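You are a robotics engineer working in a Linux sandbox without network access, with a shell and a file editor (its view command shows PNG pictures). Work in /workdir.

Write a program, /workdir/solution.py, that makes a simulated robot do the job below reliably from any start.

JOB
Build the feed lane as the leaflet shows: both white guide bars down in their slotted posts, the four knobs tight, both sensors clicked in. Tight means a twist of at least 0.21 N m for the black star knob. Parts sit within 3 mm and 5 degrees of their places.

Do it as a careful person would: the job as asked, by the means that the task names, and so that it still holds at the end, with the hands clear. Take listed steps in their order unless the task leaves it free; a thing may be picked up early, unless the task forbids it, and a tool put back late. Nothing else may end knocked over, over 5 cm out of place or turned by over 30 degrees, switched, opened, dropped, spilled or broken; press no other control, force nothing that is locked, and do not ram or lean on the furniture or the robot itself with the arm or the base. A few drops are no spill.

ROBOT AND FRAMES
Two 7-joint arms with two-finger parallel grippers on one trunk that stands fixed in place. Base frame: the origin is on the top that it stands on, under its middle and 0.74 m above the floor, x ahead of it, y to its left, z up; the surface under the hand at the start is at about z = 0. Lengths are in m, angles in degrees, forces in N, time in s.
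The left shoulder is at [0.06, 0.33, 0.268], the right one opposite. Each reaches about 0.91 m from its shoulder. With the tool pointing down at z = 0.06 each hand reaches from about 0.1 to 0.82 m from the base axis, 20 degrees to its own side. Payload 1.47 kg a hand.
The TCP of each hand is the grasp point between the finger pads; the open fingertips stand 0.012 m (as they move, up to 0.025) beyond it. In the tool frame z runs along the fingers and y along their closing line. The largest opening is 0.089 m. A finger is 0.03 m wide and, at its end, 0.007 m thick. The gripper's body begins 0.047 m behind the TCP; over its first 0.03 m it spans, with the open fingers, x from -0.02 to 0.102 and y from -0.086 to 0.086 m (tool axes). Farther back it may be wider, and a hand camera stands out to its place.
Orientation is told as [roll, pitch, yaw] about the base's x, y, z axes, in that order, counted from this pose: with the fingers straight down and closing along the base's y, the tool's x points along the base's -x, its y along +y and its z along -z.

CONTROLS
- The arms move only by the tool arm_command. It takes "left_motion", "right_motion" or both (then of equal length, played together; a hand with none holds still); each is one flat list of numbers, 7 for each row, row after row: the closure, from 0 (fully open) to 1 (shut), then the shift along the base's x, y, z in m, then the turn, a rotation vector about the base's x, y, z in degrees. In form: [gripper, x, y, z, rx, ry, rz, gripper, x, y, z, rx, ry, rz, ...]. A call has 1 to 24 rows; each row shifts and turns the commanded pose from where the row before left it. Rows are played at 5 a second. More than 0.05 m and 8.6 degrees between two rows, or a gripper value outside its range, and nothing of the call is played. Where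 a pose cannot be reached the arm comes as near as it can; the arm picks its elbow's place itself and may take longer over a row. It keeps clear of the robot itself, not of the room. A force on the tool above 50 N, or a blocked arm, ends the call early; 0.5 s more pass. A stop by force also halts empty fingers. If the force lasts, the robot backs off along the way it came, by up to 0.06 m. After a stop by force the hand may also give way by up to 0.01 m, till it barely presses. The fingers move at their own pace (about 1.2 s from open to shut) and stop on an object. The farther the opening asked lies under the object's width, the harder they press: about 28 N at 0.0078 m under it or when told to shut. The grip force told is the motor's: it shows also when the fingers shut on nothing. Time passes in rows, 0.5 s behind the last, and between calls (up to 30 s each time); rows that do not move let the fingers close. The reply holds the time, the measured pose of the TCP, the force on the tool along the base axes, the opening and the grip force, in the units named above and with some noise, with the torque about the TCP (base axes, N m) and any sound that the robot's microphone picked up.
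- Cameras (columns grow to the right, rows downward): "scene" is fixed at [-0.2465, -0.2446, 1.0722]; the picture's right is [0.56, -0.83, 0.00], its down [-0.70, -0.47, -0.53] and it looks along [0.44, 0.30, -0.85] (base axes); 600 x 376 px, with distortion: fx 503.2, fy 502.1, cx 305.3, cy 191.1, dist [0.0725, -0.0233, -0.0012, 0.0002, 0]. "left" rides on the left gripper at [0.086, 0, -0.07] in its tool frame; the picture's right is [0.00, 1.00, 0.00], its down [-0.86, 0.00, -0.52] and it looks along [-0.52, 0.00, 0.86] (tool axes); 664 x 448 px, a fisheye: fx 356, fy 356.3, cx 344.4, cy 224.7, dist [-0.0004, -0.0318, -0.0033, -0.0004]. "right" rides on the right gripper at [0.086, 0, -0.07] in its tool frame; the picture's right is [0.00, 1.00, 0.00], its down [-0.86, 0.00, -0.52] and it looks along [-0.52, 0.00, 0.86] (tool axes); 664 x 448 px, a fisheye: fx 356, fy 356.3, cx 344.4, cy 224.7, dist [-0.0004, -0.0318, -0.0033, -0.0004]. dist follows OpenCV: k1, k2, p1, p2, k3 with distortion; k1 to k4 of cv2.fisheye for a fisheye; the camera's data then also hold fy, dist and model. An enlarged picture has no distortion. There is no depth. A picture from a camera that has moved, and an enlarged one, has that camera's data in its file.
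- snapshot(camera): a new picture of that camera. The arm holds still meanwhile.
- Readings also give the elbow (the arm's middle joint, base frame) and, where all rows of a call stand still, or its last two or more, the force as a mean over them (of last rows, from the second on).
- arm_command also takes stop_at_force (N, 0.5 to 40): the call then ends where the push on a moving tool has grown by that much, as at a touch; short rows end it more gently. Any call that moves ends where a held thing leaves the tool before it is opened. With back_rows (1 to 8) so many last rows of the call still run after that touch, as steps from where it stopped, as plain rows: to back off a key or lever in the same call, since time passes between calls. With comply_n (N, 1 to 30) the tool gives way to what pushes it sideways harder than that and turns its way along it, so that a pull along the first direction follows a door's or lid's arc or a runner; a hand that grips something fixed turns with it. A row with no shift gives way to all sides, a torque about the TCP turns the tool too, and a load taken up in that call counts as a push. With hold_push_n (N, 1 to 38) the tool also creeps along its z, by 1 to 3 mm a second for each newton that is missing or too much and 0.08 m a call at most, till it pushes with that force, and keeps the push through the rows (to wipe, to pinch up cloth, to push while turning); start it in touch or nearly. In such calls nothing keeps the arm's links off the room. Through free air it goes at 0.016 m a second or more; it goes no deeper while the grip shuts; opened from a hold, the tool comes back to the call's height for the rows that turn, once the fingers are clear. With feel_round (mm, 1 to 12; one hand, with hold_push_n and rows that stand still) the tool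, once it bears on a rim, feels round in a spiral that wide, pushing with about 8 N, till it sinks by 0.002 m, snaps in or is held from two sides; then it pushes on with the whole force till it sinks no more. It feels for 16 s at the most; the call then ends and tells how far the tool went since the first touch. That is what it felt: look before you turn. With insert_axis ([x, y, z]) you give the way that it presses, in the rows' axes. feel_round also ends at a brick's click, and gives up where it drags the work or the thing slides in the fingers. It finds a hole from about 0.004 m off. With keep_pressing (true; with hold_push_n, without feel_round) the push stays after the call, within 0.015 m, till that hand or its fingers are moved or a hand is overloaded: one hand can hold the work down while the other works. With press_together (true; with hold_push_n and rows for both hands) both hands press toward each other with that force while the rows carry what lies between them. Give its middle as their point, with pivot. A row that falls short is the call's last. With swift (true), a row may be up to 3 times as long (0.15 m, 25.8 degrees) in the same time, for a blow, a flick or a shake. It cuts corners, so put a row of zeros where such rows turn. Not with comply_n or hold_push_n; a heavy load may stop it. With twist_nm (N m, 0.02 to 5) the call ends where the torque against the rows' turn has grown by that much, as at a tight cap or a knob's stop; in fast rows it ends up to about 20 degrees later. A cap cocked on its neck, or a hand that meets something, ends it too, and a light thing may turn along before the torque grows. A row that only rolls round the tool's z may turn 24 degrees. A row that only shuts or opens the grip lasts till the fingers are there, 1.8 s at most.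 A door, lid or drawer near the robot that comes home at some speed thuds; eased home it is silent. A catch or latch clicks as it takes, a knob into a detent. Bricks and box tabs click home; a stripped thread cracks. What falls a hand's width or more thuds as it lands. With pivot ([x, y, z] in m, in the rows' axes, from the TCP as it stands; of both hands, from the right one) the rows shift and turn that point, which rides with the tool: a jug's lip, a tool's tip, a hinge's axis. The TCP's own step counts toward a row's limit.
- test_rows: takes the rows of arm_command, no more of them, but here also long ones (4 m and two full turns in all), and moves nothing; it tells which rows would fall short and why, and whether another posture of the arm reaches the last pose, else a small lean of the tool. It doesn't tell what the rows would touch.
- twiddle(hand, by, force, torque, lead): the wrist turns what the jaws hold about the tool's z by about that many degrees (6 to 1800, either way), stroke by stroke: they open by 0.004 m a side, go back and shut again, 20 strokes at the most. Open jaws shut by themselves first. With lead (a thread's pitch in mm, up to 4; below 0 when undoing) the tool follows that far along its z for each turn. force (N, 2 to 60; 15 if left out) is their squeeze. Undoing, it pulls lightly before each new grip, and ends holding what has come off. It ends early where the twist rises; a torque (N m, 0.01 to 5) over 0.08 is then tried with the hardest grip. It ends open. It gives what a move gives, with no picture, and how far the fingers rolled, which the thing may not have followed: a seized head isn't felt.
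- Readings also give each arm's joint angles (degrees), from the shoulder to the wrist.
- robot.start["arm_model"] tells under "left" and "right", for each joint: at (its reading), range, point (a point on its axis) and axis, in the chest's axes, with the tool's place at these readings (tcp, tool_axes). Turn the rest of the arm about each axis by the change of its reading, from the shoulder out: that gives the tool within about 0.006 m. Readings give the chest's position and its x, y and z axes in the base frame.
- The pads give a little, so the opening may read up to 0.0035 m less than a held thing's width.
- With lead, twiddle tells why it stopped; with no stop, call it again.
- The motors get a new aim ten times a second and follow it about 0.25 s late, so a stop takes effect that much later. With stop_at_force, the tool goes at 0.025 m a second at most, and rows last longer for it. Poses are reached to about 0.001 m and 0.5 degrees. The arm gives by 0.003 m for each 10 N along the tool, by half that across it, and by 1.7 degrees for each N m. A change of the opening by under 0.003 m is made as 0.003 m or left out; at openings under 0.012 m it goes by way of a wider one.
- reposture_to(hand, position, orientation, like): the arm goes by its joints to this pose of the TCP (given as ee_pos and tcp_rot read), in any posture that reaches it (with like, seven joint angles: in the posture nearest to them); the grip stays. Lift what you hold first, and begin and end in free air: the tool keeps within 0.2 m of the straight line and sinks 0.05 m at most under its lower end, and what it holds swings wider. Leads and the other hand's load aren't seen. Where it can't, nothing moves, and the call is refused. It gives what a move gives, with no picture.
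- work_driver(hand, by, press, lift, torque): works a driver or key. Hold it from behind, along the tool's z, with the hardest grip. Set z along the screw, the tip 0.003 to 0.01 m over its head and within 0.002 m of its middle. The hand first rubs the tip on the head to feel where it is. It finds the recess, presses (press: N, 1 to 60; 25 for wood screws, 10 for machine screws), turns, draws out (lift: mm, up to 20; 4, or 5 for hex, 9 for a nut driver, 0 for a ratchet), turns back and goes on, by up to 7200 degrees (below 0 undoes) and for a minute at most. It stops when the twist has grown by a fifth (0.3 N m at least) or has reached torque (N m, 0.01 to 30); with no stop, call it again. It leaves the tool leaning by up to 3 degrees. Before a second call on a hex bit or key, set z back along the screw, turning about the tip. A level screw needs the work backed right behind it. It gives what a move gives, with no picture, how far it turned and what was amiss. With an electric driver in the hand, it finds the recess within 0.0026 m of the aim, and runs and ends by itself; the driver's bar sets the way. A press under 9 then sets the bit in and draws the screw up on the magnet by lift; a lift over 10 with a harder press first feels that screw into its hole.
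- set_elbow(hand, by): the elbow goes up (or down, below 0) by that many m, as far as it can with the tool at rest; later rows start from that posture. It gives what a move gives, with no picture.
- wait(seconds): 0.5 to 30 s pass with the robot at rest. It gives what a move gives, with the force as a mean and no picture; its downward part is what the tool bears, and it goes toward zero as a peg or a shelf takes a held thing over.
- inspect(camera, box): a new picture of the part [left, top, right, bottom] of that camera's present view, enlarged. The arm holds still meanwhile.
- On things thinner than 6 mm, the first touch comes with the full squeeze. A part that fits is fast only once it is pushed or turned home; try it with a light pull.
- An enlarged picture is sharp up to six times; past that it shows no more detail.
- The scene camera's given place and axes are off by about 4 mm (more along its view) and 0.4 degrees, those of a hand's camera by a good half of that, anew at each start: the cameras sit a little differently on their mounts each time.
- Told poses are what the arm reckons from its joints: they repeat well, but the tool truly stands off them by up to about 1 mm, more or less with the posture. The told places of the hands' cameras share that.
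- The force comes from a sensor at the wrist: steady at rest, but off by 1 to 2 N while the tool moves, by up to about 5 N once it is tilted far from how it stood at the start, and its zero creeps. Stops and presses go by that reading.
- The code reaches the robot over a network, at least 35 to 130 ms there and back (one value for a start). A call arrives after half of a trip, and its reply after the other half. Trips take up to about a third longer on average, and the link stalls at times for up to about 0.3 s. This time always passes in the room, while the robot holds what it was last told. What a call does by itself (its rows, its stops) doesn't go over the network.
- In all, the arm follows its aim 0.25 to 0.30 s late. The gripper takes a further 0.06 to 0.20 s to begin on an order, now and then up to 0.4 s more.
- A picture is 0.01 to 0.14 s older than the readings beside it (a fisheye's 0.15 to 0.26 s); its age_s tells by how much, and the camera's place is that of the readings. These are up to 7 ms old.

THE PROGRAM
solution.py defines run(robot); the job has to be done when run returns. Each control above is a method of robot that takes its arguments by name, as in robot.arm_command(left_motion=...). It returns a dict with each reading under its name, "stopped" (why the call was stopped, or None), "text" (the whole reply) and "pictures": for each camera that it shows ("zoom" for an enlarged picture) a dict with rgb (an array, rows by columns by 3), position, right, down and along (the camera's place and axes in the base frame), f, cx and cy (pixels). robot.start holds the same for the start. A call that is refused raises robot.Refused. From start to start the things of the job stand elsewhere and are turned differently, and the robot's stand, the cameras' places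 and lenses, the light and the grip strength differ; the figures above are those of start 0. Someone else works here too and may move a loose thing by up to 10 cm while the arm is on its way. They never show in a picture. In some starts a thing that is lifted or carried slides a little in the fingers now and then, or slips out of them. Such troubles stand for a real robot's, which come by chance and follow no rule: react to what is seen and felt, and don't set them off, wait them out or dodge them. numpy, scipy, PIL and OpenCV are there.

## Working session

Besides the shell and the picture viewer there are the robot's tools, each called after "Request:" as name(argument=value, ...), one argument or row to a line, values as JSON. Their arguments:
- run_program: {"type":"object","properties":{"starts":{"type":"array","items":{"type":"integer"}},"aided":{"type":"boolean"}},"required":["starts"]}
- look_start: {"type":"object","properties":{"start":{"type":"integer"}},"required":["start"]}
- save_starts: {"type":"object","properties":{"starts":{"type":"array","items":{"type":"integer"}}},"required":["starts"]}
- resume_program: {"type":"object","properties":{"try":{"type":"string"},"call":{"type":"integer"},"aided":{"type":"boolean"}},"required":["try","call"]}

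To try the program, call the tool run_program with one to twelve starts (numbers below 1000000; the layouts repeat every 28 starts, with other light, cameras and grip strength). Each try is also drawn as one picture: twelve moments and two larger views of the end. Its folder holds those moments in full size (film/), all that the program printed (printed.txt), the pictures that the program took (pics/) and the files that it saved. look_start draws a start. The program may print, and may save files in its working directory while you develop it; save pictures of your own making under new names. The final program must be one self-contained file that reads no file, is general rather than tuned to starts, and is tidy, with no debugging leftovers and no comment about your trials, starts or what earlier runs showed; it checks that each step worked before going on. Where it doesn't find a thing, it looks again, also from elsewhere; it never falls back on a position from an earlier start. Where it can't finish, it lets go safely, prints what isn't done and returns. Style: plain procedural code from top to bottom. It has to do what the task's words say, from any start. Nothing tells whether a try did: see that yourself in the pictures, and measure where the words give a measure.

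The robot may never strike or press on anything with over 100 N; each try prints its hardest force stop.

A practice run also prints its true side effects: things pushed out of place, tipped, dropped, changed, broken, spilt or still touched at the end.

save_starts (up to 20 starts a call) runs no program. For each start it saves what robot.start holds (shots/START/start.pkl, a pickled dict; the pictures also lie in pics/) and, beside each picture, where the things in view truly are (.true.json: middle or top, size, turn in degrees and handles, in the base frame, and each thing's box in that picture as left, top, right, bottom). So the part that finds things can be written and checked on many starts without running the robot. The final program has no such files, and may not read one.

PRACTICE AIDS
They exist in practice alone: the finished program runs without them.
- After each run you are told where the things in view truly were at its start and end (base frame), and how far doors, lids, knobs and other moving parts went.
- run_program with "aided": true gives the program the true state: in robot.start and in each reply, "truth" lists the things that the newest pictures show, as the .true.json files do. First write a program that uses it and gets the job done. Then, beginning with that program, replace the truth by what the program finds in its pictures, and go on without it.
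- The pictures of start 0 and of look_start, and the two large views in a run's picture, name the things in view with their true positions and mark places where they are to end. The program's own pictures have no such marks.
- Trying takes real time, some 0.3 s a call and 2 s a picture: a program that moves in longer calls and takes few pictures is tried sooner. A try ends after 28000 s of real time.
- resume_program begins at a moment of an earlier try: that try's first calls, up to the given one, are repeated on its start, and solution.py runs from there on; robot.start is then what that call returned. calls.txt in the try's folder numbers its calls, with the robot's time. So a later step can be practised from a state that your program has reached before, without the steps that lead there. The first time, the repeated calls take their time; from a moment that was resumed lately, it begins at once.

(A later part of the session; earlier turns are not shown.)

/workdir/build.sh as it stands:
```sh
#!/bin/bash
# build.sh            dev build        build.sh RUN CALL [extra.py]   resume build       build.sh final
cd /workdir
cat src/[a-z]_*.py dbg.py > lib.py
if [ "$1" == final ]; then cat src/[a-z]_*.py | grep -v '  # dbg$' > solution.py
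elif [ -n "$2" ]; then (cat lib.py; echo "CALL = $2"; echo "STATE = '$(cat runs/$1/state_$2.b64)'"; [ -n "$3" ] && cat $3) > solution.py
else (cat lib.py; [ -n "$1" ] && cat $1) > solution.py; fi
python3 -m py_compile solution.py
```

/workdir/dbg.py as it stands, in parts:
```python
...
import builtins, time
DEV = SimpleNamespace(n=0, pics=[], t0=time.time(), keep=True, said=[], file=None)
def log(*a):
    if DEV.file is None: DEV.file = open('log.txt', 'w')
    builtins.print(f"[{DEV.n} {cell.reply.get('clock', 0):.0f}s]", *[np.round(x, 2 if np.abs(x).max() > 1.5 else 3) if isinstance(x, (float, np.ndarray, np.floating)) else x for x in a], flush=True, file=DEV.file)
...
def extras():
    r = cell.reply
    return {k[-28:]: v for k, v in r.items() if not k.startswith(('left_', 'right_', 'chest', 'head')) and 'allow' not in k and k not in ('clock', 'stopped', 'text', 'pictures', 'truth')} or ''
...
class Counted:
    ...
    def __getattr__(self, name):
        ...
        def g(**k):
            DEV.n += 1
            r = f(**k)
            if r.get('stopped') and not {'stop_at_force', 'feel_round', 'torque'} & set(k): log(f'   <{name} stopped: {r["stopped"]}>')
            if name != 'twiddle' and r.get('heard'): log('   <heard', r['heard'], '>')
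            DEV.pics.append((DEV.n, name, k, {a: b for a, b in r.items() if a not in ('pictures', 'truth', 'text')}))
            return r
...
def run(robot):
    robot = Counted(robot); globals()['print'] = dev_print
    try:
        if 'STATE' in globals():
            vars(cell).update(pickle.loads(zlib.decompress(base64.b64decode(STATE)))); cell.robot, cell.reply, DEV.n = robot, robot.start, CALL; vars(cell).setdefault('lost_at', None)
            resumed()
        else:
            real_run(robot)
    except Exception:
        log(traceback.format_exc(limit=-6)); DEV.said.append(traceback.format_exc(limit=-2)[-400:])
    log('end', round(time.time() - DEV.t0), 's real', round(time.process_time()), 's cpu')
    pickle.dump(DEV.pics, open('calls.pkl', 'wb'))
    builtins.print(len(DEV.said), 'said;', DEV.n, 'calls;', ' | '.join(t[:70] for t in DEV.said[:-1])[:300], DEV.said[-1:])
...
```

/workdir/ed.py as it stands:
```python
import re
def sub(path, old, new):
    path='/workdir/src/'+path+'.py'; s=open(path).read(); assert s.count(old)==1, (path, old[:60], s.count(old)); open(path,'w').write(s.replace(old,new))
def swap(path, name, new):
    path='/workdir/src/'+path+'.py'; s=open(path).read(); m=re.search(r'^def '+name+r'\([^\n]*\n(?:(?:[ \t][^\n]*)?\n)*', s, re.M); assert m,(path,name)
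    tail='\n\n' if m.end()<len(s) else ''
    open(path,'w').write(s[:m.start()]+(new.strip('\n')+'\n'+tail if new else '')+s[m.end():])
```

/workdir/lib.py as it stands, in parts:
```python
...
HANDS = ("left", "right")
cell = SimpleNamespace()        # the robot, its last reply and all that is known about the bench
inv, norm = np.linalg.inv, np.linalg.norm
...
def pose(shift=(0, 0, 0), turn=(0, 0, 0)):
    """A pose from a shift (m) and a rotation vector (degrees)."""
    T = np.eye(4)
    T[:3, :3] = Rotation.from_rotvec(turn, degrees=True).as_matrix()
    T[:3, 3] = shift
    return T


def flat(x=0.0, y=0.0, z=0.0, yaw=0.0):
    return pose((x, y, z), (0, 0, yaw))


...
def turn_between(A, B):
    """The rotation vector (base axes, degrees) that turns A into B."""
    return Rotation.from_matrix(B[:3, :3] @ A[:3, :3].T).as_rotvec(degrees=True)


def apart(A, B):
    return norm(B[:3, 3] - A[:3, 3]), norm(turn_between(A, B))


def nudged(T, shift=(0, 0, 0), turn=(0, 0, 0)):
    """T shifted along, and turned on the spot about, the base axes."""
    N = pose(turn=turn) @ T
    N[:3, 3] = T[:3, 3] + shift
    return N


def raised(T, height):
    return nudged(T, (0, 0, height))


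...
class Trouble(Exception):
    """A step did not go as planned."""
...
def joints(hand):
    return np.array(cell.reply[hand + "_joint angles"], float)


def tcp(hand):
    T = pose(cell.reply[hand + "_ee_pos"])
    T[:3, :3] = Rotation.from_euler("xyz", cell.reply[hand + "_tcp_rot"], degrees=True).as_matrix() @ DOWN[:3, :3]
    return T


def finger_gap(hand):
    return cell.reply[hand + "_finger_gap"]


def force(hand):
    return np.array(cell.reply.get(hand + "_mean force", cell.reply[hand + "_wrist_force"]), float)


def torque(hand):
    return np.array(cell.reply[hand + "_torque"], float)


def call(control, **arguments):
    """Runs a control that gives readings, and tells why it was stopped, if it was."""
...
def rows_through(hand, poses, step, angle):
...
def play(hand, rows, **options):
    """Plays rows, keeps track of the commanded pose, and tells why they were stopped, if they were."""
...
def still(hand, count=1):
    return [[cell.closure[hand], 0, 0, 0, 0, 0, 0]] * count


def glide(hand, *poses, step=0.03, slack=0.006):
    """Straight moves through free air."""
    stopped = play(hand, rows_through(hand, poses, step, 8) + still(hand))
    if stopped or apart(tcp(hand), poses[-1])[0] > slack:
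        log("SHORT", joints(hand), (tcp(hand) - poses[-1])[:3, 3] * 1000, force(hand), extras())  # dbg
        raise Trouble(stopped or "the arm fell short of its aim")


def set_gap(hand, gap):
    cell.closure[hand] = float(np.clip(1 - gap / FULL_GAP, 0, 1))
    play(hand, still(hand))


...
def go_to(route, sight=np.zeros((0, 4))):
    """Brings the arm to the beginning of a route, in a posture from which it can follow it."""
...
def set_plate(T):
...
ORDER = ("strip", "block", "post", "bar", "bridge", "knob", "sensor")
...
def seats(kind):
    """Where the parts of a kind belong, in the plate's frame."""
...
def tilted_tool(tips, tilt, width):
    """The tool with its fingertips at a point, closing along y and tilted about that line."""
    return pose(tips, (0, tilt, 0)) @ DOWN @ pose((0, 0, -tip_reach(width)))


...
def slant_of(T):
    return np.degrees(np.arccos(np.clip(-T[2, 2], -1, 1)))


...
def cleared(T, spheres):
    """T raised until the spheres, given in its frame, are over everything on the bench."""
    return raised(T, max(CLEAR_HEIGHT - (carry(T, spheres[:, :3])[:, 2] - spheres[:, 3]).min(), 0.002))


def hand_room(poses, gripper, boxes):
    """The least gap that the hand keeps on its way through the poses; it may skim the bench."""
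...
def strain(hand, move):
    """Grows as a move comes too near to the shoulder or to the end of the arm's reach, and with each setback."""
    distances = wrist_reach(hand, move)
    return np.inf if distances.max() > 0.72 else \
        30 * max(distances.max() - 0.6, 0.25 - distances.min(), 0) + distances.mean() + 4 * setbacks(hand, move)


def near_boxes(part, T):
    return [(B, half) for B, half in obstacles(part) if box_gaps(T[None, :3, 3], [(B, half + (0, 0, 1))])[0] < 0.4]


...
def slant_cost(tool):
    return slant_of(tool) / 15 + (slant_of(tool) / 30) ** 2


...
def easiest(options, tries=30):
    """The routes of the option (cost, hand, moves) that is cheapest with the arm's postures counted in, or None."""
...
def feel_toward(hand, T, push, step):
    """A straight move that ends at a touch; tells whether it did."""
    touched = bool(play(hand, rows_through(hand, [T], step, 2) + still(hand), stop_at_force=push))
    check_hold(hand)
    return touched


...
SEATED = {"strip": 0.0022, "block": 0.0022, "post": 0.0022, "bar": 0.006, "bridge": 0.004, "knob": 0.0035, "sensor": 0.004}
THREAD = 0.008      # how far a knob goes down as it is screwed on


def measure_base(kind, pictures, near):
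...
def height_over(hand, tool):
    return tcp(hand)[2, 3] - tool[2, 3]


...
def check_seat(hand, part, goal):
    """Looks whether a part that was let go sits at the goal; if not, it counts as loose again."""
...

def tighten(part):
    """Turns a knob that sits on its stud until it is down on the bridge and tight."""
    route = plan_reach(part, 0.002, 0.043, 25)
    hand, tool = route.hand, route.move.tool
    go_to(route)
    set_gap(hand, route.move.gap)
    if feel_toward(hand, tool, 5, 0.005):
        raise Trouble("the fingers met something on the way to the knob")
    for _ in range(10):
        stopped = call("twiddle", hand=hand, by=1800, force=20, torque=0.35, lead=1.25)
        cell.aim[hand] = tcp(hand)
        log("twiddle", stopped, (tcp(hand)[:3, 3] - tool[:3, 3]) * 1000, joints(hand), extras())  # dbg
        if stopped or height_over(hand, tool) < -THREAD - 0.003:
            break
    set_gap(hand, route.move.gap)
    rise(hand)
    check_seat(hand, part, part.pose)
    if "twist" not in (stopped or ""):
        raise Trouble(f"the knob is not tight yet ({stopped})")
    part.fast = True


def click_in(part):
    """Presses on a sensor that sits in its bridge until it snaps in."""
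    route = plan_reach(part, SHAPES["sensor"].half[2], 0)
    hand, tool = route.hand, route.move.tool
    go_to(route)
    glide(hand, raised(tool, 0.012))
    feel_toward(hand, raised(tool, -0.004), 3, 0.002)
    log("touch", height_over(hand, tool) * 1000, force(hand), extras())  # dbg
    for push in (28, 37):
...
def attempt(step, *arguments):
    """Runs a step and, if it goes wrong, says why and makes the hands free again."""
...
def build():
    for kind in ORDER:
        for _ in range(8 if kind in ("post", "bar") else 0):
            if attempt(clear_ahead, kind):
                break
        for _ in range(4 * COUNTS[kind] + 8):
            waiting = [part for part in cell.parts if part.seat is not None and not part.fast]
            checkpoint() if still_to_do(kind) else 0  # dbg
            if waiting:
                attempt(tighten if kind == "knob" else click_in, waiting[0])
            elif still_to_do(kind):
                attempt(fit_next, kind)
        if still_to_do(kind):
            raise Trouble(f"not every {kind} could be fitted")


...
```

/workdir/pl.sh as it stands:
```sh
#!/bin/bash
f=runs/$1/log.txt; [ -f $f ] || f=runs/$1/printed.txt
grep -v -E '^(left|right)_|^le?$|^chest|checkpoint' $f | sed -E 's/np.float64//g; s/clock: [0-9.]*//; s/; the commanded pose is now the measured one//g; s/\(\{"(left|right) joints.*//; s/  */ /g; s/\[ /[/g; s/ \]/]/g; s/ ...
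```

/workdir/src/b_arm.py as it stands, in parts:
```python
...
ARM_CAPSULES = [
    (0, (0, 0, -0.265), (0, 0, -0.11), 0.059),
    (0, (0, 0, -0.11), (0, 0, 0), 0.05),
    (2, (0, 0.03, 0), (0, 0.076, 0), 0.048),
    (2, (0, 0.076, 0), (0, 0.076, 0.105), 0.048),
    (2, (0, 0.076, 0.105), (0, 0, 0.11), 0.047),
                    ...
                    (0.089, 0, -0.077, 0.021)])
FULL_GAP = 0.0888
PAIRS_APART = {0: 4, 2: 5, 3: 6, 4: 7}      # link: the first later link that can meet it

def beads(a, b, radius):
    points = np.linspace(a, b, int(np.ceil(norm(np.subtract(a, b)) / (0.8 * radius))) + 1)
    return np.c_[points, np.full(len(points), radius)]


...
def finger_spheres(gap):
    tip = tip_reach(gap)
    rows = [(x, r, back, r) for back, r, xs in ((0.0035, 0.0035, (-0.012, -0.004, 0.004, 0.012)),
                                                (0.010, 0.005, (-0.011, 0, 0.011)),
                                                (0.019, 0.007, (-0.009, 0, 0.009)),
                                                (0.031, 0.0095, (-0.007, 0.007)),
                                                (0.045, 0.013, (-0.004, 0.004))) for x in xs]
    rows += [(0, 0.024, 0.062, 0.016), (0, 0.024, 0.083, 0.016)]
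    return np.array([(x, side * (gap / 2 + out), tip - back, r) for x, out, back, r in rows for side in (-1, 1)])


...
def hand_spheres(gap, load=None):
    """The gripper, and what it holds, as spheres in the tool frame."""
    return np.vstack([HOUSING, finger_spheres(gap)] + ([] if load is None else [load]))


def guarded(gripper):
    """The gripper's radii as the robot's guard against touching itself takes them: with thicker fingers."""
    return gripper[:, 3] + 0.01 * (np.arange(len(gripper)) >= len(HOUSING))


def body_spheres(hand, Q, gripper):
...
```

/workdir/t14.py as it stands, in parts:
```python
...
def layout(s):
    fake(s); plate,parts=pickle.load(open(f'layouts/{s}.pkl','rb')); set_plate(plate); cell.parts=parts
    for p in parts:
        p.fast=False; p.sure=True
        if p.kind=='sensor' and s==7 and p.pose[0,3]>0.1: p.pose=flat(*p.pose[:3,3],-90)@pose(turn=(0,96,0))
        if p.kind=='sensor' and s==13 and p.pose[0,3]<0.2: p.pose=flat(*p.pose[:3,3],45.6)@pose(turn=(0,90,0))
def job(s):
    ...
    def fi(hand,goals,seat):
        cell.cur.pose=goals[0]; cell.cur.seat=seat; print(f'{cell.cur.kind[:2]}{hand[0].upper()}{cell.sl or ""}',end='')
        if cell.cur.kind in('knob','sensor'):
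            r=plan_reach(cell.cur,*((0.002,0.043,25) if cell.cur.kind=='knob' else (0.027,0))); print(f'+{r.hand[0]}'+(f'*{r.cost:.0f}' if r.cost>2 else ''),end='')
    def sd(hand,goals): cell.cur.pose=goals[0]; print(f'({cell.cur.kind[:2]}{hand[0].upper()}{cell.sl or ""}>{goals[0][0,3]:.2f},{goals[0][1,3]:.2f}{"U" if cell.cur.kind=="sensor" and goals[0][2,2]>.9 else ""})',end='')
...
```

```bash
cd /workdir && python3 - <<'E'
from ed import *
swap('b_arm','guarded','''
def guarded(gripper):
    """The gripper's radii as the robot's guard against touching itself takes them: with thicker knuckles."""
    return gripper[:, 3] + 0.01 * (gripper[:, 3] == KNUCKLE)
''')
sub('b_arm','FULL_GAP = 0.0888\n','FULL_GAP, KNUCKLE = 0.0888, 0.016\n')
sub('b_arm','rows += [(0, 0.024, 0.062, 0.016), (0, 0.024, 0.083, 0.016)]','rows += [(0, 0.024, 0.062, KNUCKLE), (0, 0.024, 0.083, KNUCKLE)]')
swap('h_plan','plan_reach','''
def swung(part, T, angle):
    """The pose T turned about a part's axis."""
    return part.pose @ flat(yaw=angle) @ inv(part.pose) @ T


def plan_reach(part, height, gap, tilts=(0,), swing=0):
    """A route that takes the fingertips down on a fitted part, to a height over its middle,
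    with room to swing that far each way round it."""
    options = []
    for yaw, tilt in product(range(0, 360, 15), tilts):
        tool = part.pose @ flat(yaw=yaw) @ tilted_tool((0, 0, height + 0.0135 * abs(np.sin(np.radians(tilt)))), tilt, gap)
        poses = [cleared(tool, hand_spheres(gap)), tool, swung(part, tool, swing), tool, swung(part, tool, -swing)]
        move = SimpleNamespace(poses=poses, tool=tool, gap=gap, boxes=near_boxes(part, tool), routes={})
        if hand_room(poses, hand_spheres(gap), move.boxes) > 0.001:
            options += [(strain(hand, move) + slant_cost(tool) + apart(tcp(hand), tool)[0] +
                         apart(tcp(hand), tool)[1] / 200, hand, (move,)) for hand in HANDS]
    routes = easiest(options, 100)
    if not routes:
        cell.setbacks = []
        raise Trouble(f"the {part.kind} cannot be reached on its seat")
    return routes[0]
''')
swap('i_work','tighten','''
def tighten(part):
    """Screws a knob that sits on its stud down until it is tight, in strokes of a sixth of a turn."""
    route = plan_reach(part, -0.008, 0.042, (0, 15, -15, 25, -25), 30)
    hand, tool = route.hand, route.move.tool
    log("reach", hand, slant_of(tool), route.cost, route.way[-1])  # dbg
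    go_to(route)
    set_gap(hand, route.move.gap)
    if feel_toward(hand, tool, 5, 0.005):
        raise Trouble("the fingers met something on the way to the knob")
    arc = [swung(part, tool, angle) for angle in np.linspace(30, -30, 13)]
    for stroke in range(50):
        glide(hand, arc[6], arc[0])
        idle = torque(hand)
        set_gap(hand, 0.015)
        before = torque(hand) - idle  # dbg
        stopped = play(hand, rows_through(hand, arc[1:], 0.01, 8), twist_nm=0.3)
        log("stroke", stroke, (stopped or "")[:50], finger_gap(hand) * 1000, before, torque(hand) - idle, force(hand), apart(arc[0], tcp(hand))[1], extras())  # dbg
        if stopped:
            play(hand, still(hand, 2))  # dbg
            log("  rest", torque(hand) - idle, apart(arc[0], tcp(hand))[1])  # dbg
        set_gap(hand, route.move.gap)
        if stopped:
            break
    glide(hand, route.move.poses[0], step=0.01)
    check_seat(hand, part, part.pose)
    if "twist" not in (stopped or ""):
        raise Trouble(f"the knob is not tight yet ({stopped})")
    part.fast = True
''')
s=open('dbg.py').read()
s=s.replace("vars(cell).setdefault('lost_at', None)","vars(cell).setdefault('lost_at', None); vars(cell).setdefault('camera_place', {h: np.array([.086, 0, -.07]) for h in HANDS}); cell.arms = {h: build_arm2(h) for h in HANDS}")
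s+='''
def build_arm2(hand):
    arm = cell.arms[hand]; mirror = np.array([1, -np.sign(arm.points[0][1]), 1])
    groups = [(link, beads(arm.points[0] + mirror * a, arm.points[0] + mirror * b, r)) for link, a, b, r in ARM_CAPSULES]
    arm.spheres, arm.links = np.vstack([s for _, s in groups]), np.concatenate([[link] * len(s) for link, s in groups])
    return arm
'''
open('dbg.py','w').write(s)
E
./build.sh; cat > t30.py <<'E'
from t14 import *
layout(0)
for x,y in ((.235,.2),(.235,.15),(.235,.1),(.235,.25),(.235,.05),(.285,.15),(.235,-.15),(.235,-.2)):
    set_plate(flat(x,y,0))
    cell.parts=[SimpleNamespace(kind=k,pose=cell.plate@T,seat=n) for k in ORDER[:-1] for n,T in enumerate(seats(k))]
    p=[p for p in cell.parts if p.kind=='knob'][3 if y>0 else 0]; t0=time.time()
    r=plan_reach(p,-0.008,0.042,(0,15,-15,25,-25),30)
    print(x,y,p.pose[:2,3],r.hand,round(slant_of(r.move.tool)),round(r.cost,1),r.way[-1].round(),r.way[:,3].max().round(),round(time.time()-t0,1))
E
OMP_NUM_THREADS=1 python3 t30.py; ls runs/018_start28/state_5* runs/018_start31/state_5*
```

```text
0.235 0.2 [0.183 0.366] left 25 0.4 [ -6. -46.   5. 165.  -5.  85. -18.] 165.0 2.0
0.235 0.15 [0.183 0.316] left 25 0.8 [ 18. -49.   7. 166.  -5.  86. -23.] 166.0 2.0
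0.235 0.1 [0.183 0.266] right 15 0.2 [ 76.  21.   0. 106.  11.  41. 144.] 106.0 4.6
0.235 0.25 [0.183 0.416] left 15 1.0 [-22. -54.  -3. 168.  -8.  80. -21.] 168.0 3.3
0.235 0.05 [0.183 0.216] right 0 0.3 [  74.   21.    4.  102.   -2.   57. -102.] 102.0 0.6
0.285 0.15 [0.233 0.316] left 15 0.8 [  38.  -50.  -29.  163.  -20.   81. -167.] 166.0 2.9
0.235 -0.15 [ 0.183 -0.316] right 25 0.8 [ -1. -46.  -2. 164.   4.  86.  11.] 166.0 2.1
0.235 -0.2 [ 0.183 -0.366] right 25 0.4 [-27. -46.  -2. 164.   5.  85.  15.] 165.0 1.9
runs/018_start28/state_522.b64
runs/018_start28/state_548.b64
runs/018_start28/state_560.b64
runs/018_start28/state_586.b64
runs/018_start28/state_590.b64
runs/018_start28/state_595.b64
runs/018_start31/state_508.b64
runs/018_start31/state_520.b64
runs/018_start31/state_548.b64
runs/018_start31/state_560.b64
runs/018_start31/state_587.b64
runs/018_start31/state_591.b64
```

```bash
cd /workdir && ./build.sh 018_start28 586 && sed -n '585,588p' runs/018_start28/calls.txt | cut -c1-150
```

```text
585 1210.8 s snapshot
586 1210.9 s inspect
587 1214.0 s reposture_to
588 1214.0 s test_rows
```

Request:
resume_program(
  try="018_start28",
  call=586,
  aided=true,
)

```text
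start 28: the program ran to its end; ended at 3536 s after 1729 calls; force stops 0; side effects: none; picture: runs/019_start28/film.png
truly, at the start (base frame, m): green slide strip middle [0.367, 0.18, 0.008], turned -90.0 degrees; white guide bar middle [0.233, 0.433, 0.05], turned 2.0 degrees; blue bridge middle [0.428, 0.612, 0.006], turned 104.0 degrees; green slide strip middle [0.417, 0.207, 0.008], turned -85.0 degrees; white guide bar middle [0.269, -0.054, 0.05], turned -8.0 degrees; blue bridge middle [0.494, -0.204, 0.006], turned 174.0 degrees; slotted post middle [0.112, 0.492, 0.052], turned -124.0 degrees; slotted post middle [0.395, 0.532, 0.052], turned -27.0 degrees; slotted post middle [0.264, -0.287, 0.052], turned -108.0 degrees; slotted post middle [0.123, 0.104, 0.052], turned -118.0 degrees; red stop block middle [0.293, 0.515, 0.028], turned 156.0 degrees; orange sensor middle [0.098, -0.124, 0.013], turned -19.0 degrees; orange sensor middle [0.37, -0.177, 0.013], turned -68.0 degrees; black star knob middle [0.015, 0.475, 0.012], turned 2.0 degrees; black star knob middle [0.216, 0.593, 0.012], turned -120.0 degrees; black star knob middle [0.093, 0.027, 0.012], turned 155.0 degrees
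truly, at the end (base frame, m): green slide strip middle [0.255, 0.2, 0.019], turned -90.0 degrees; white guide bar middle [0.182, 0.2, 0.066], turned -90.0 degrees; blue bridge middle [0.236, 0.366, 0.122], turned 90.0 degrees; green slide strip middle [0.215, 0.2, 0.019], turned -90.0 degrees; white guide bar middle [0.287, 0.199, 0.066], turned -90.0 degrees; blue bridge middle [0.235, 0.035, 0.122], turned 90.0 degrees; slotted post middle [0.287, 0.359, 0.063], turned 90.0 degrees; slotted post middle [0.183, 0.359, 0.063], turned 88.0 degrees; slotted post middle [0.287, 0.041, 0.063], turned -90.0 degrees; slotted post middle [0.183, 0.041, 0.063], turned -90.0 degrees; red stop block middle [0.235, 0.035, 0.039], turned 90.0 degrees; orange sensor middle [0.098, -0.124, 0.013], turned -19.0 degrees; orange sensor middle [0.37, -0.177, 0.013], turned -68.0 degrees; black star knob middle [0.287, 0.366, 0.14], turned 158.0 degrees; black star knob middle [0.183, 0.366, 0.14], turned -146.0 degrees; black star knob middle [0.183, 0.034, 0.14], turned 25.0 degrees
107 said; 2315 calls; 596:Trouble: the knob does not sit right. | 609:Trouble: the sensor did not click. | 626:Trouble: the arm did not take the planned posture. | 641:Trouble: the arm did not take the planned posture. | 653:Trouble: the sensor did not click. | 665:Trouble: the sensor did not click. | 677:Trouble: the se ['Traceback (most recent call last):\n  File "solution.py", line 2084, in resumed\n    build()\n    ~~~~~^^\n  File "solution.py", line 2008, in build\n    raise Trouble(f"not every {kind} could be fitted")\n<run_path>.Trouble: not every knob could be fitted\n']
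```

```bash
cd /workdir; W=170 ./pl.sh 019_start28 | awk '/reach/{f=1} f' | head -70 | awk 'NR<12 || NR>30'
```

```text
[1652 2371s] reach left 23.28 .445 [-2.43 -49.8 -.43 164.67 -6.37 86.91 -16.22]
[1659 2386s] stroke 0 27.5 [.06 .09 -.03] [.03 .19 -.08] [-3.6 5.3 1.4] 59.9 
[1663 2394s] stroke 1 27.5 [.14 .09 -.05] [.12 .02 -.13] [-4.5 13.5 2.] 60.29 
[1667 2403s] stroke 2 28.0 [.24 .19 -.12] [.38 .4 -.16] [-11.9 15.5 5.4] 59.62 
[1669 2407s] SHORT [-23 -49.5 -6.8 164.7 4.4 85.9 16.9] [4.22 -4.42 -.2] [-2.1 2.5 .5] 
[1669 2407s] Trouble: the arm fell short of its aim.
[1673 2411s] reach left 24.5 1.78 [-13.07 -46.61 -4 163.06 -1.3 86.72 -.29]
[1680 2423s] stroke 0 32.0 [.03 .03 .01] [-.06 .04 -.02] [-6.4 .8 3.2] 60.27 
[1684 2432s] stroke 1 32.0 [.01 .1 -.05] [.18 .06 -.08] [-3.2 5.6 .8] 60.24 
[1688 2440s] stroke 2 32.0 [.05 .13 -.06] [.22 .27 -.08] [-11.8 3.4 7.] 59.96 
[1692 2448s] stroke 3 31.5 [.08 .2 -.06] [.28 .15 -.1] [-8.6 8.9 .6] 60.03 
[1766 2588s] stroke 4 28.0 [.05 .11 -.03] [.07 .31 -.13] [-12.2 13 8.2] 59.99 
[1770 2596s] stroke 5 27.5 [.28 .18 -.2] [.38 -.01 -.27] [-1.3 21.8 .9] 59.99 
[1774 2605s] stroke 6 27.5 [.23 .41 -.1] [.61 .44 -.16] [-23.1 16 7.1] 59.76 
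[1776 2609s] SHORT [-21.9 -50.1 -7.7 164.6 3.9 85.7 18.] [6.52 -3.52 1.7] [-8 4.3 2.9] 
[1776 2609s] Trouble: the arm fell short of its aim.
[1780 2614s] reach left 24.5 1.77 [-14.07 -46.57 -3.07 163.06 -.82 86.71 -.91]
[1787 2626s] stroke 0 32.0 [.03 .04 -.03] [.13 -.03 -.05] [-3.2 2.9 1.7] 60.08 
[1791 2634s] stroke 1 31.5 [.01 .04 -.02] [.03 .19 -.07] [-6.8 3.6 3.] 60.06 
[1795 2642s] stroke 2 31.5 [.06 .1 -.06] [.06 .06 -.06] [-4.3 5.4 1.6] 59.86 
[1799 2650s] stroke 3 31.5 [.09 .12 -.04] [.14 .15 -.1] [-9 4.5 1.4] 60.06 
[1803 2658s] stroke 4 31.2 [.08 .28 -.11] [.24 .29 -.12] [-13.2 7.4 7.1] 59.48 
[1807 2667s] stroke 5 28.0 [.16 .35 -.09] [.3 .28 -.17] [-6.4 9.8 .5] 59.74 
[1811 2675s] stroke 6 28.0 [.17 .25 -.09] [.17 .39 -.13] [-16.5 9.4 5.9] 59.84 
[1815 2684s] stroke 7 28.0 [.05 .4 -.11] [.13 .38 -.11] [-17.5 6.7 7.8] 59.55 
[1819 2692s] stroke 8 28.0 [-.04 .36 -.17] [.16 .55 -.1] [-21.4 8.7 9.] 59.65 
[1821 2696s] SHORT [-34.8 -56.6 -9.1 168.5 8.7 85.8 33.3] [6.46 -1.09 -.17] [-5.1 1.3 3.3] 
[1821 2696s] Trouble: the arm fell short of its aim.
[1825 2701s] reach left 22.53 2.38 [9.6 -58.32 1.87 168.76 -11.46 88.03 -32.26]
[1832 2713s] stroke 0 27.5 [.05 .02 -.03] [-.16 .18 -.11] [-1.6 9 2.] 59.79 
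[1836 2722s] stroke 1 27.5 [.1 .29 -.06] [.06 0 -.13] [-2.5 16.8 2.8] 59.91 
[1840 2730s] stroke 2 27.5 [.23 .08 -.14] [.19 -.07 -.14] [-1.4 21.6 3.5] 59.81 
[1844 2738s] stroke 3 27.5 [.45 .26 -.09] [.54 .23 -.07] [-15.7 27.4 9.5] 59.64 
[1846 2742s] SHORT [-11.5 -48.4 -4.2 163.6 -.9 86 .9] [4.95 -5.08 .9] [-3.2 5.9 1.1] 
[1846 2742s] Trouble: the arm fell short of its aim.
[1850 2747s] reach left 23.85 6.55 [22.76 -54.23 -29.88 162.54 -19.1 91.67 -167.75]
[1853 2752s] TEST [12.8 -57.1 -29.4 155.7 -11 98.2 -150.1] [.191 .37 .167] left hand would fall short: row 4 (row 4: the arm would meet the robot's body; short by .004 m 
[1853 2752s] Trouble: the arm cannot make the planned move.
[1855 2754s] reach left 22.53 7.01 [-3.97 -60.18 14.62 169.08 -3.03 86.54 137.36]
[1864 2774s] stroke 0 27.5 [.02 .02 -.01] [-.05 .33 -.07] [-.6 7.2 1.8] 59.73 
[1868 2782s] stroke 1 27.5 [.13 .09 -.06] [.13 .12 -.15] [1.9 12.4 .] 59.62 
[1872 2790s] stroke 2 27.5 [.21 .09 -.14] [.1 .05 -.18] [2.7 21.4 4.1] 59.87 
[1876 2798s] stroke 3 28.0 [.35 .14 -.09] [.55 .31 -.11] [-7.6 29 6.8] 59.62 
[1878 2803s] SHORT [-31.1 -49.5 14.3 163.4 9.2 87.2 168.4] [3.65 -5.98 .4] [-1.1 6.6 .] 
[1878 2803s] Trouble: the arm fell short of its aim.
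[1882 2808s] reach left 25.17 6.99 [-14.7 -47.24 -9.24 163.31 -.58 86.66 -169.96]
[1891 2827s] stroke 0 31.5 [-.05 .03 -.01] [-.08 .01 -.04] [-5.7 .7 .4] 60.09 
[1895 2835s] stroke 1 31.5 [.01 .05 -.02] [.09 .16 -.01] [-5.3 .6 2.3] 60.0 
[1899 2843s] stroke 2 31.5 [-.01 .06 -.04] [.13 .18 -.07] [-6.5 3.8 2.3] 59.85 
[1903 2852s] stroke 3 31.2 [-.02 .03 -.02] [.03 .12 -.04] [-8.6 2.4 4.] 59.91 
[1907 2860s] stroke 4 28.0 [-.03 .12 -.06] [.02 .21 -.04] [-9.9 -.1 4.8] 60.14 
```

```bash
cd /workdir && python3 - <<'E'
from ed import *
swap('h_plan','swung','')
swap('h_plan','plan_reach','''
def plan_reach(part, height, gap, tilts=(0,), swing=0):
    """A route that takes the TCP down on a fitted part's axis, till the fingertips are at a height over its middle,
    with room to swing that far each way."""
    options = []
    for yaw, tilt in product(range(0, 360, 15), tilts):
        tool = part.pose @ flat(yaw=yaw) @ tilted_tool((0, 0, height + 0.0135 * abs(np.sin(np.radians(tilt)))), tilt, gap)
        tool[:2, 3] = part.pose[:2, 3]
        poses = [cleared(tool, hand_spheres(gap))] + [nudged(tool, turn=(0, 0, k * swing)) for k in (0, 1, -1)]
        move = SimpleNamespace(poses=poses, tool=tool, gap=gap, boxes=near_boxes(part, tool), routes={})
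        if hand_room(poses, hand_spheres(gap), move.boxes) > 0.001:
            options += [(strain(hand, move) + slant_cost(tool) + apart(tcp(hand), tool)[0] +
                         apart(tcp(hand), tool)[1] / 200, hand, (move,)) for hand in HANDS]
    routes = easiest(options, 100)
    if not routes:
        cell.setbacks = []
        raise Trouble(f"the {part.kind} cannot be reached on its seat")
    return routes[0]
''')
swap('i_work','tighten','''
def twiddle_down(hand):
    """Screws a knob down by rolling the wrist; tells whether it got tight."""
    top = tcp(hand)
    for _ in range(6):
        stopped = call("twiddle", hand=hand, by=1800, force=20, torque=TWIST, lead=1.25)
        cell.aim[hand] = tcp(hand)
        log("twiddle", stopped, height_over(hand, top) * 1000, joints(hand), extras())  # dbg
        if stopped or height_over(hand, top) < -THREAD - 0.003:
            break
    return "twist" in (stopped or "")


def swing_down(hand, gap):
    """Screws a knob down by swinging the hand, which may be tilted, round it; tells whether it got tight."""
    def strokes(opening, angle, count):
        return [[1 - opening / FULL_GAP, 0, 0, 0, 0, 0, angle / count]] * count

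    middle, heading = tcp(hand), 0
    for stroke in range(48):
        if play(hand, strokes(gap, 0, 1) + strokes(gap, SWING - heading, 8) + strokes(gap, 0, 1)):
            return False
        idle = torque(hand)
        play(hand, strokes(0.015, 0, 1))
        before = torque(hand) - idle  # dbg
        stopped = play(hand, strokes(0.015, -2 * SWING, 12), twist_nm=TWIST)
        heading = turn_between(middle, tcp(hand))[2] if stopped else -SWING
        log("stroke", stroke, (stopped or "")[:80], finger_gap(hand) * 1000, before, torque(hand) - idle, force(hand), heading, (tcp(hand) - middle)[:3, 3] * 1000, extras())  # dbg
        if stopped and (torque(hand) - idle)[2] > 0.8 * TWIST:
            return True
    return False


def tighten(part):
    """Turns a knob that sits on its stud until it is down on the bridge and tight."""
    route = plan_reach(part, -0.008, 0.042, (0, 15, -15, 25, -25), SWING)
    hand, tool = route.hand, route.move.tool
    log("reach", hand, slant_of(tool), route.cost, route.way[-1])  # dbg
    go_to(route)
    set_gap(hand, route.move.gap)
    upright = slant_of(tool) < 5
    if feel_toward(hand, raised(tool, 0.01 * upright), 5, 0.005):
        raise Trouble("the fingers met something on the way to the knob")
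    tight = upright and twiddle_down(hand) or swing_down(hand, route.move.gap)
    set_gap(hand, route.move.gap)
    glide(hand, raised(tcp(hand), -height_over(hand, route.move.poses[0])), step=0.01, slack=0.02)
    check_seat(hand, part, part.pose)
    if not tight:
        raise Trouble("the knob is not tight yet")
    part.fast = True
''')
sub('i_work','''THREAD = 0.008      # how far a knob goes down as it is screwed on
''','''THREAD = 0.008      # how far a knob goes down as it is screwed on
TWIST, SWING = 0.35, 30     # N m to which a knob is tightened; degrees to each side of a stroke by hand
''')
sub('i_work','attempt(tighten if kind == "knob" else click_in, waiting[0])','attempt(tighten if waiting[0].kind == "knob" else click_in, waiting[0])')
s=open('dbg.py').read()
s=s.replace("            DEV.n += 1\n","            DEV.n += 1\n            if DEV.n > DEV.cap: raise SystemError('cap')\n").replace("said=[], file=None)","said=[], file=None, cap=1500)")
open('dbg.py','w').write(s)
E
cat > e12.py <<'E'
def resumed():
    DEV.cap = CALL + 200
    attempt(tighten, [p for p in cell.parts if p.seat is not None and not p.fast][0])
E
./build.sh; OMP_NUM_THREADS=1 python3 t30.py; ./build.sh 018_start28 586 e12.py
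```

```text
0.235 0.2 [0.183 0.366] left 25 1.0 [ -9. -49.   6. 166.  -4.  86. -20.] 166.0 1.5
0.235 0.15 [0.183 0.316] left 25 1.8 [ 16. -49.   1. 166.  -5.  87. -12.] 167.0 1.3
0.235 0.1 [0.183 0.266] right 15 0.7 [ 78.  22.  -1. 105.  12.  41. 144.] 105.0 4.2
0.235 0.25 [0.183 0.416] left 15 1.2 [-25. -56.   0. 169.  -6.  81. -23.] 169.0 3.3
0.235 0.05 [0.183 0.216] right 0 0.3 [  70.   21.    8.  102.   -4.   57. -100.] 102.0 0.6
0.285 0.15 [0.233 0.316] left 15 1.4 [  36.  -52.  -27.  163.  -20.   81. -168.] 167.0 3.9
0.235 -0.15 [ 0.183 -0.316] right 25 1.8 [ -4. -51.  -6. 167.   5.  87.  22.] 167.0 1.5
0.235 -0.2 [ 0.183 -0.366] right 25 1.0 [-27. -48.  -2. 166.   5.  87.  16.] 166.0 1.5
```

Request:
resume_program(
  try="018_start28",
  call=586,
  aided=true,
)

```text
start 28: the program ran to its end; ended at 1562 s after 154 calls; force stops 0; side effects: none; picture: runs/020_start28/film.png
truly, at the start (base frame, m): green slide strip middle [0.367, 0.18, 0.008], turned -90.0 degrees; white guide bar middle [0.233, 0.433, 0.05], turned 2.0 degrees; blue bridge middle [0.428, 0.612, 0.006], turned 104.0 degrees; green slide strip middle [0.417, 0.207, 0.008], turned -85.0 degrees; white guide bar middle [0.269, -0.054, 0.05], turned -8.0 degrees; blue bridge middle [0.494, -0.204, 0.006], turned 174.0 degrees; slotted post middle [0.112, 0.492, 0.052], turned -124.0 degrees; slotted post middle [0.395, 0.532, 0.052], turned -27.0 degrees; slotted post middle [0.264, -0.287, 0.052], turned -108.0 degrees; slotted post middle [0.123, 0.104, 0.052], turned -118.0 degrees; red stop block middle [0.293, 0.515, 0.028], turned 156.0 degrees; orange sensor middle [0.098, -0.124, 0.013], turned -19.0 degrees; orange sensor middle [0.37, -0.177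, 0.013], turned -68.0 degrees; black star knob middle [0.015, 0.475, 0.012], turned 2.0 degrees; black star knob middle [0.216, 0.593, 0.012], turned -120.0 degrees; black star knob middle [0.093, 0.027, 0.012], turned 155.0 degrees
truly, at the end (base frame, m): green slide strip middle [0.255, 0.2, 0.019], turned -90.0 degrees; white guide bar middle [0.182, 0.2, 0.066], turned -90.0 degrees; blue bridge middle [0.236, 0.366, 0.122], turned 90.0 degrees; green slide strip middle [0.215, 0.2, 0.019], turned -90.0 degrees; white guide bar middle [0.287, 0.199, 0.066], turned -90.0 degrees; blue bridge middle [0.235, 0.035, 0.122], turned 90.0 degrees; slotted post middle [0.287, 0.359, 0.063], turned 90.0 degrees; slotted post middle [0.183, 0.359, 0.063], turned 88.0 degrees; slotted post middle [0.287, 0.041, 0.063], turned -90.0 degrees; slotted post middle [0.183, 0.041, 0.063], turned -90.0 degrees; red stop block middle [0.235, 0.035, 0.039], turned 90.0 degrees; orange sensor middle [0.098, -0.124, 0.013], turned -19.0 degrees; orange sensor middle [0.37, -0.177, 0.013], turned -68.0 degrees; black star knob middle [0.287, 0.366, 0.14], turned 158.0 degrees; black star knob middle [0.183, 0.366, 0.14], turned -159.0 degrees; black star knob middle [0.093, 0.027, 0.012], turned 155.0 degrees
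1 said; 740 calls;  ['738:Trouble: the knob is not tight yet.']
```

```bash
cd /workdir; W=230 ./pl.sh 020_start28 | awk 'NR<8 || NR>30 || NR%4==0'
```

```text
[586 1211s] reach left 25.0 1.04 [6.09 -49.34 -8.08 165.79 -11.52 88.03 -9.94]
[593 1225s] stroke 0 30.0 [-.03 -.03 .02] [-.04 -.02 -.01] [1 1.9 .2] -30 [.2 .1 -.5] 
[596 1232s] stroke 1 30.0 [-.01 -.01 .] [-.03 .01 -.07] [-.4 1.3 .3] -30 [.5 .1 -.1] 
[599 1240s] stroke 2 30.0 [-.04 .01 .02] [-.02 .06 -.04] [-.7 -.4 .6] -30 [.2 0 -.3] 
[602 1247s] stroke 3 30.0 [-.03 -.03 .02] [.01 -.01 -.03] [-.8 1.3 .4] -30 [.5 -.1 -.1] 
[605 1254s] stroke 4 30.0 [-.05 0 .02] [-.06 -.05 -.02] [.8 1.6 .3] -30 [.3 0 -.4] 
[608 1261s] stroke 5 30.0 [-.03 .03 .01] [-.1 .03 -.06] [-.5 2 .5] -30 [.6 -.1 .] 
[611 1268s] stroke 6 30.0 [.04 .02 -.01] [-.04 -.02 -.05] [-.1 2 .5] -30 [.6 -.1 .2] 
[623 1298s] stroke 10 30.0 [-.04 -.04 .03] [-.06 .03 -.02] [-.1 1.3 .5] -30 [.5 .2 .] 
[635 1326s] stroke 14 29.5 [-.03 .01 .01] [-.09 .01 -.03] [-.1 2.1 .5] -30 [.4 .1 -.3] 
[647 1356s] stroke 18 29.5 [-.03 .01 .01] [-.06 -.03 -.04] [-.8 1.9 .6] -30 [.3 0 -.2] 
[659 1384s] stroke 22 28.8 [-.06 -.02 .03] [.01 0 -.06] [-.6 1.6 .6] -30 [.1 .2 .] 
[671 1414s] stroke 26 27.5 [-.02 .02 -.03] [.03 .16 -.04] [1.2 0 .6] -30 [.3 .1 -.3] 
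[680 1436s] stroke 29 27.5 [-.02 .01 .] [-.06 .13 -.05] [0 2.2 .4] -30 [.3 .1 .1] 
[683 1443s] stroke 30 27.5 [0 .01 -.04] [.03 .21 -.06] [.1 .5 .4] -30 [.5 .1 .] 
[686 1451s] stroke 31 27.5 [-.07 -.04 .02] [-.06 -.19 -.08] [-1 1.6 1.4] -30 [.6 .1 .1] 
[689 1458s] stroke 32 27.5 [-.06 -.05 .04] [-.04 .16 -.02] [-.1 .3 .5] -30 [.4 .1 .1] 
[692 1465s] stroke 33 27.5 [-.03 .01 .01] [-.08 -.19 -.08] [-1.5 .3 1.4] -30 [.3 .2 .] 
[695 1473s] stroke 34 27.5 [.01 -.03 .] [-.04 -.01 -.07] [-.7 2.5 .6] -30 [.2 .1 -.2] 
[698 1480s] stroke 35 27.5 [0 0 .01] [-.02 .12 .17] [1.3 0 .5] -30 [.4 .1 -.3] 
[701 1484s] <arm_command stopped: stopped in row 3 (left hand): the torque grew by the amount asked>
[701 1486s] stroke 36 stopped in row 3 (left hand): the torque grew by the amount asked; the commanded 27.5 [.01 -.04 .01] [.01 -.21 -.22] [-1.5 -1 1.7] 20.33 [.4 -.3 .3] {'stopped in row 3 (left hand)': 'the torque grew by the am
[704 1490s] <arm_command stopped: stopped in row 4 (left hand): the torque grew by the amount asked>
[704 1491s] stroke 37 stopped in row 4 (left hand): the torque grew by the amount asked; the commanded 27.5 [-.01 -.15 -.14] [-.04 -.15 -.29] [-1.2 -1.5 .8] 18.47 [.1 -.5 .] {'stopped in row 4 (left hand)': 'the torque grew by the
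[707 1496s] <arm_command stopped: stopped in row 5 (left hand): the torque grew by the amount asked>
[707 1497s] stroke 38 stopped in row 5 (left hand): the torque grew by the amount asked; the commanded 27.5 [-.03 -.14 .] [.01 -.17 -.37] [-1.4 -1.4 2.1] 16.81 [.1 -.4 .1] {'stopped in row 5 (left hand)': 'the torque grew by the a
[710 1501s] <arm_command stopped: stopped in row 5 (left hand): the torque grew by the amount asked>
[710 1503s] stroke 39 stopped in row 5 (left hand): the torque grew by the amount asked; the commanded 27.5 [.09 .34 -.25] [-.05 -.19 -.32] [-2 -.7 1.5] 13.03 [.3 -.3 .] {'stopped in row 5 (left hand)': 'the torque grew by the amo
[713 1507s] <arm_command stopped: stopped in row 6 (left hand): the torque grew by the amount asked>
[713 1509s] stroke 40 stopped in row 6 (left hand): the torque grew by the amount asked; the commanded 27.5 [-.07 -.28 .02] [.16 .17 -.42] [0 -1.4 .7] 11.04 [-.1 -.4 -.6] {'stopped in row 6 (left hand)': 'the torque grew by the am
[716 1514s] <arm_command stopped: stopped in row 6 (left hand): the torque grew by the amount asked>
[716 1516s] stroke 41 stopped in row 6 (left hand): the torque grew by the amount asked; the commanded 27.5 [-.09 -.16 .21] [.03 -.17 -.51] [-2.1 -2.4 1.6] 9.5 [-1.8 -1.3 -1.2] {'stopped in row 6 (left hand)': 'the torque grew by 
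[719 1520s] <arm_command stopped: stopped in row 7 (left hand): the torque grew by the amount asked>
[719 1522s] stroke 42 stopped in row 7 (left hand): the torque grew by the amount asked; the commanded 27.5 [-.08 -.08 .02] [.15 .27 -.47] [-1.3 -2.9 1.] 7.36 [-2.8 -1.5 -1.4] {'stopped in row 7 (left hand)': 'the torque grew by t
[722 1526s] <arm_command stopped: stopped in row 7 (left hand): the torque grew by the amount asked>
[722 1529s] stroke 43 stopped in row 7 (left hand): the torque grew by the amount asked; the commanded 27.5 [-.13 -.33 .04] [.11 -.16 -.13] [-1.4 -2.7 .9] 5.74 [-2.9 -1.5 -1.8] {'stopped in row 7 (left hand)': 'the torque grew by 
[725 1533s] <arm_command stopped: stopped in row 7 (left hand): the torque grew by the amount asked>
[725 1535s] stroke 44 stopped in row 7 (left hand): the torque grew by the amount asked; the commanded 27.5 [.02 -.28 -.11] [-.36 -.03 .27] [-1.6 .1 .6] 5.14 [-3.3 -1.7 -1.9] {'stopped in row 7 (left hand)': 'the torque grew by th
[728 1540s] <arm_command stopped: stopped in row 7 (left hand): the torque grew by the amount asked>
[728 1542s] stroke 45 stopped in row 7 (left hand): the torque grew by the amount asked; the commanded 27.5 [-.12 -.03 .19] [-.15 .16 -.06] [-1.1 -2.3 .6] 4.77 [-3.7 -1.7 -2.2] {'stopped in row 7 (left hand)': 'the torque grew by 
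[731 1546s] <arm_command stopped: stopped in row 7 (left hand): the torque grew by the amount asked>
[731 1549s] stroke 46 stopped in row 7 (left hand): the torque grew by the amount asked; the commanded 27.5 [-.09 -.25 .02] [-.28 .03 .18] [-1 -.4 1.] 4.93 [-4 -1.8 -1.9] {'stopped in row 7 (left hand)': 'the torque grew by the am
[734 1553s] <arm_command stopped: stopped in row 7 (left hand): the torque grew by the amount asked>
[734 1555s] stroke 47 stopped in row 7 (left hand): the torque grew by the amount asked; the commanded 27.5 [-.05 -.33 -.1] [-.16 .2 -.02] [-1.3 -2.5 .7] 5.12 [-4.4 -1.9 -2.1] {'stopped in row 7 (left hand)': 'the torque grew by t
[738 1558s] base [1.141 .833 -.01] [-.008 -.031 -.044] .457 [.392 .329 .566]
[738 1558s] seat knob [.563 -.032 .52] [.072 -.197 .] .478 [.35 .145 .291]
[738 1558s] Trouble: the knob is not tight yet.
[740 1562s] end 374 s real 3 s cpu
```

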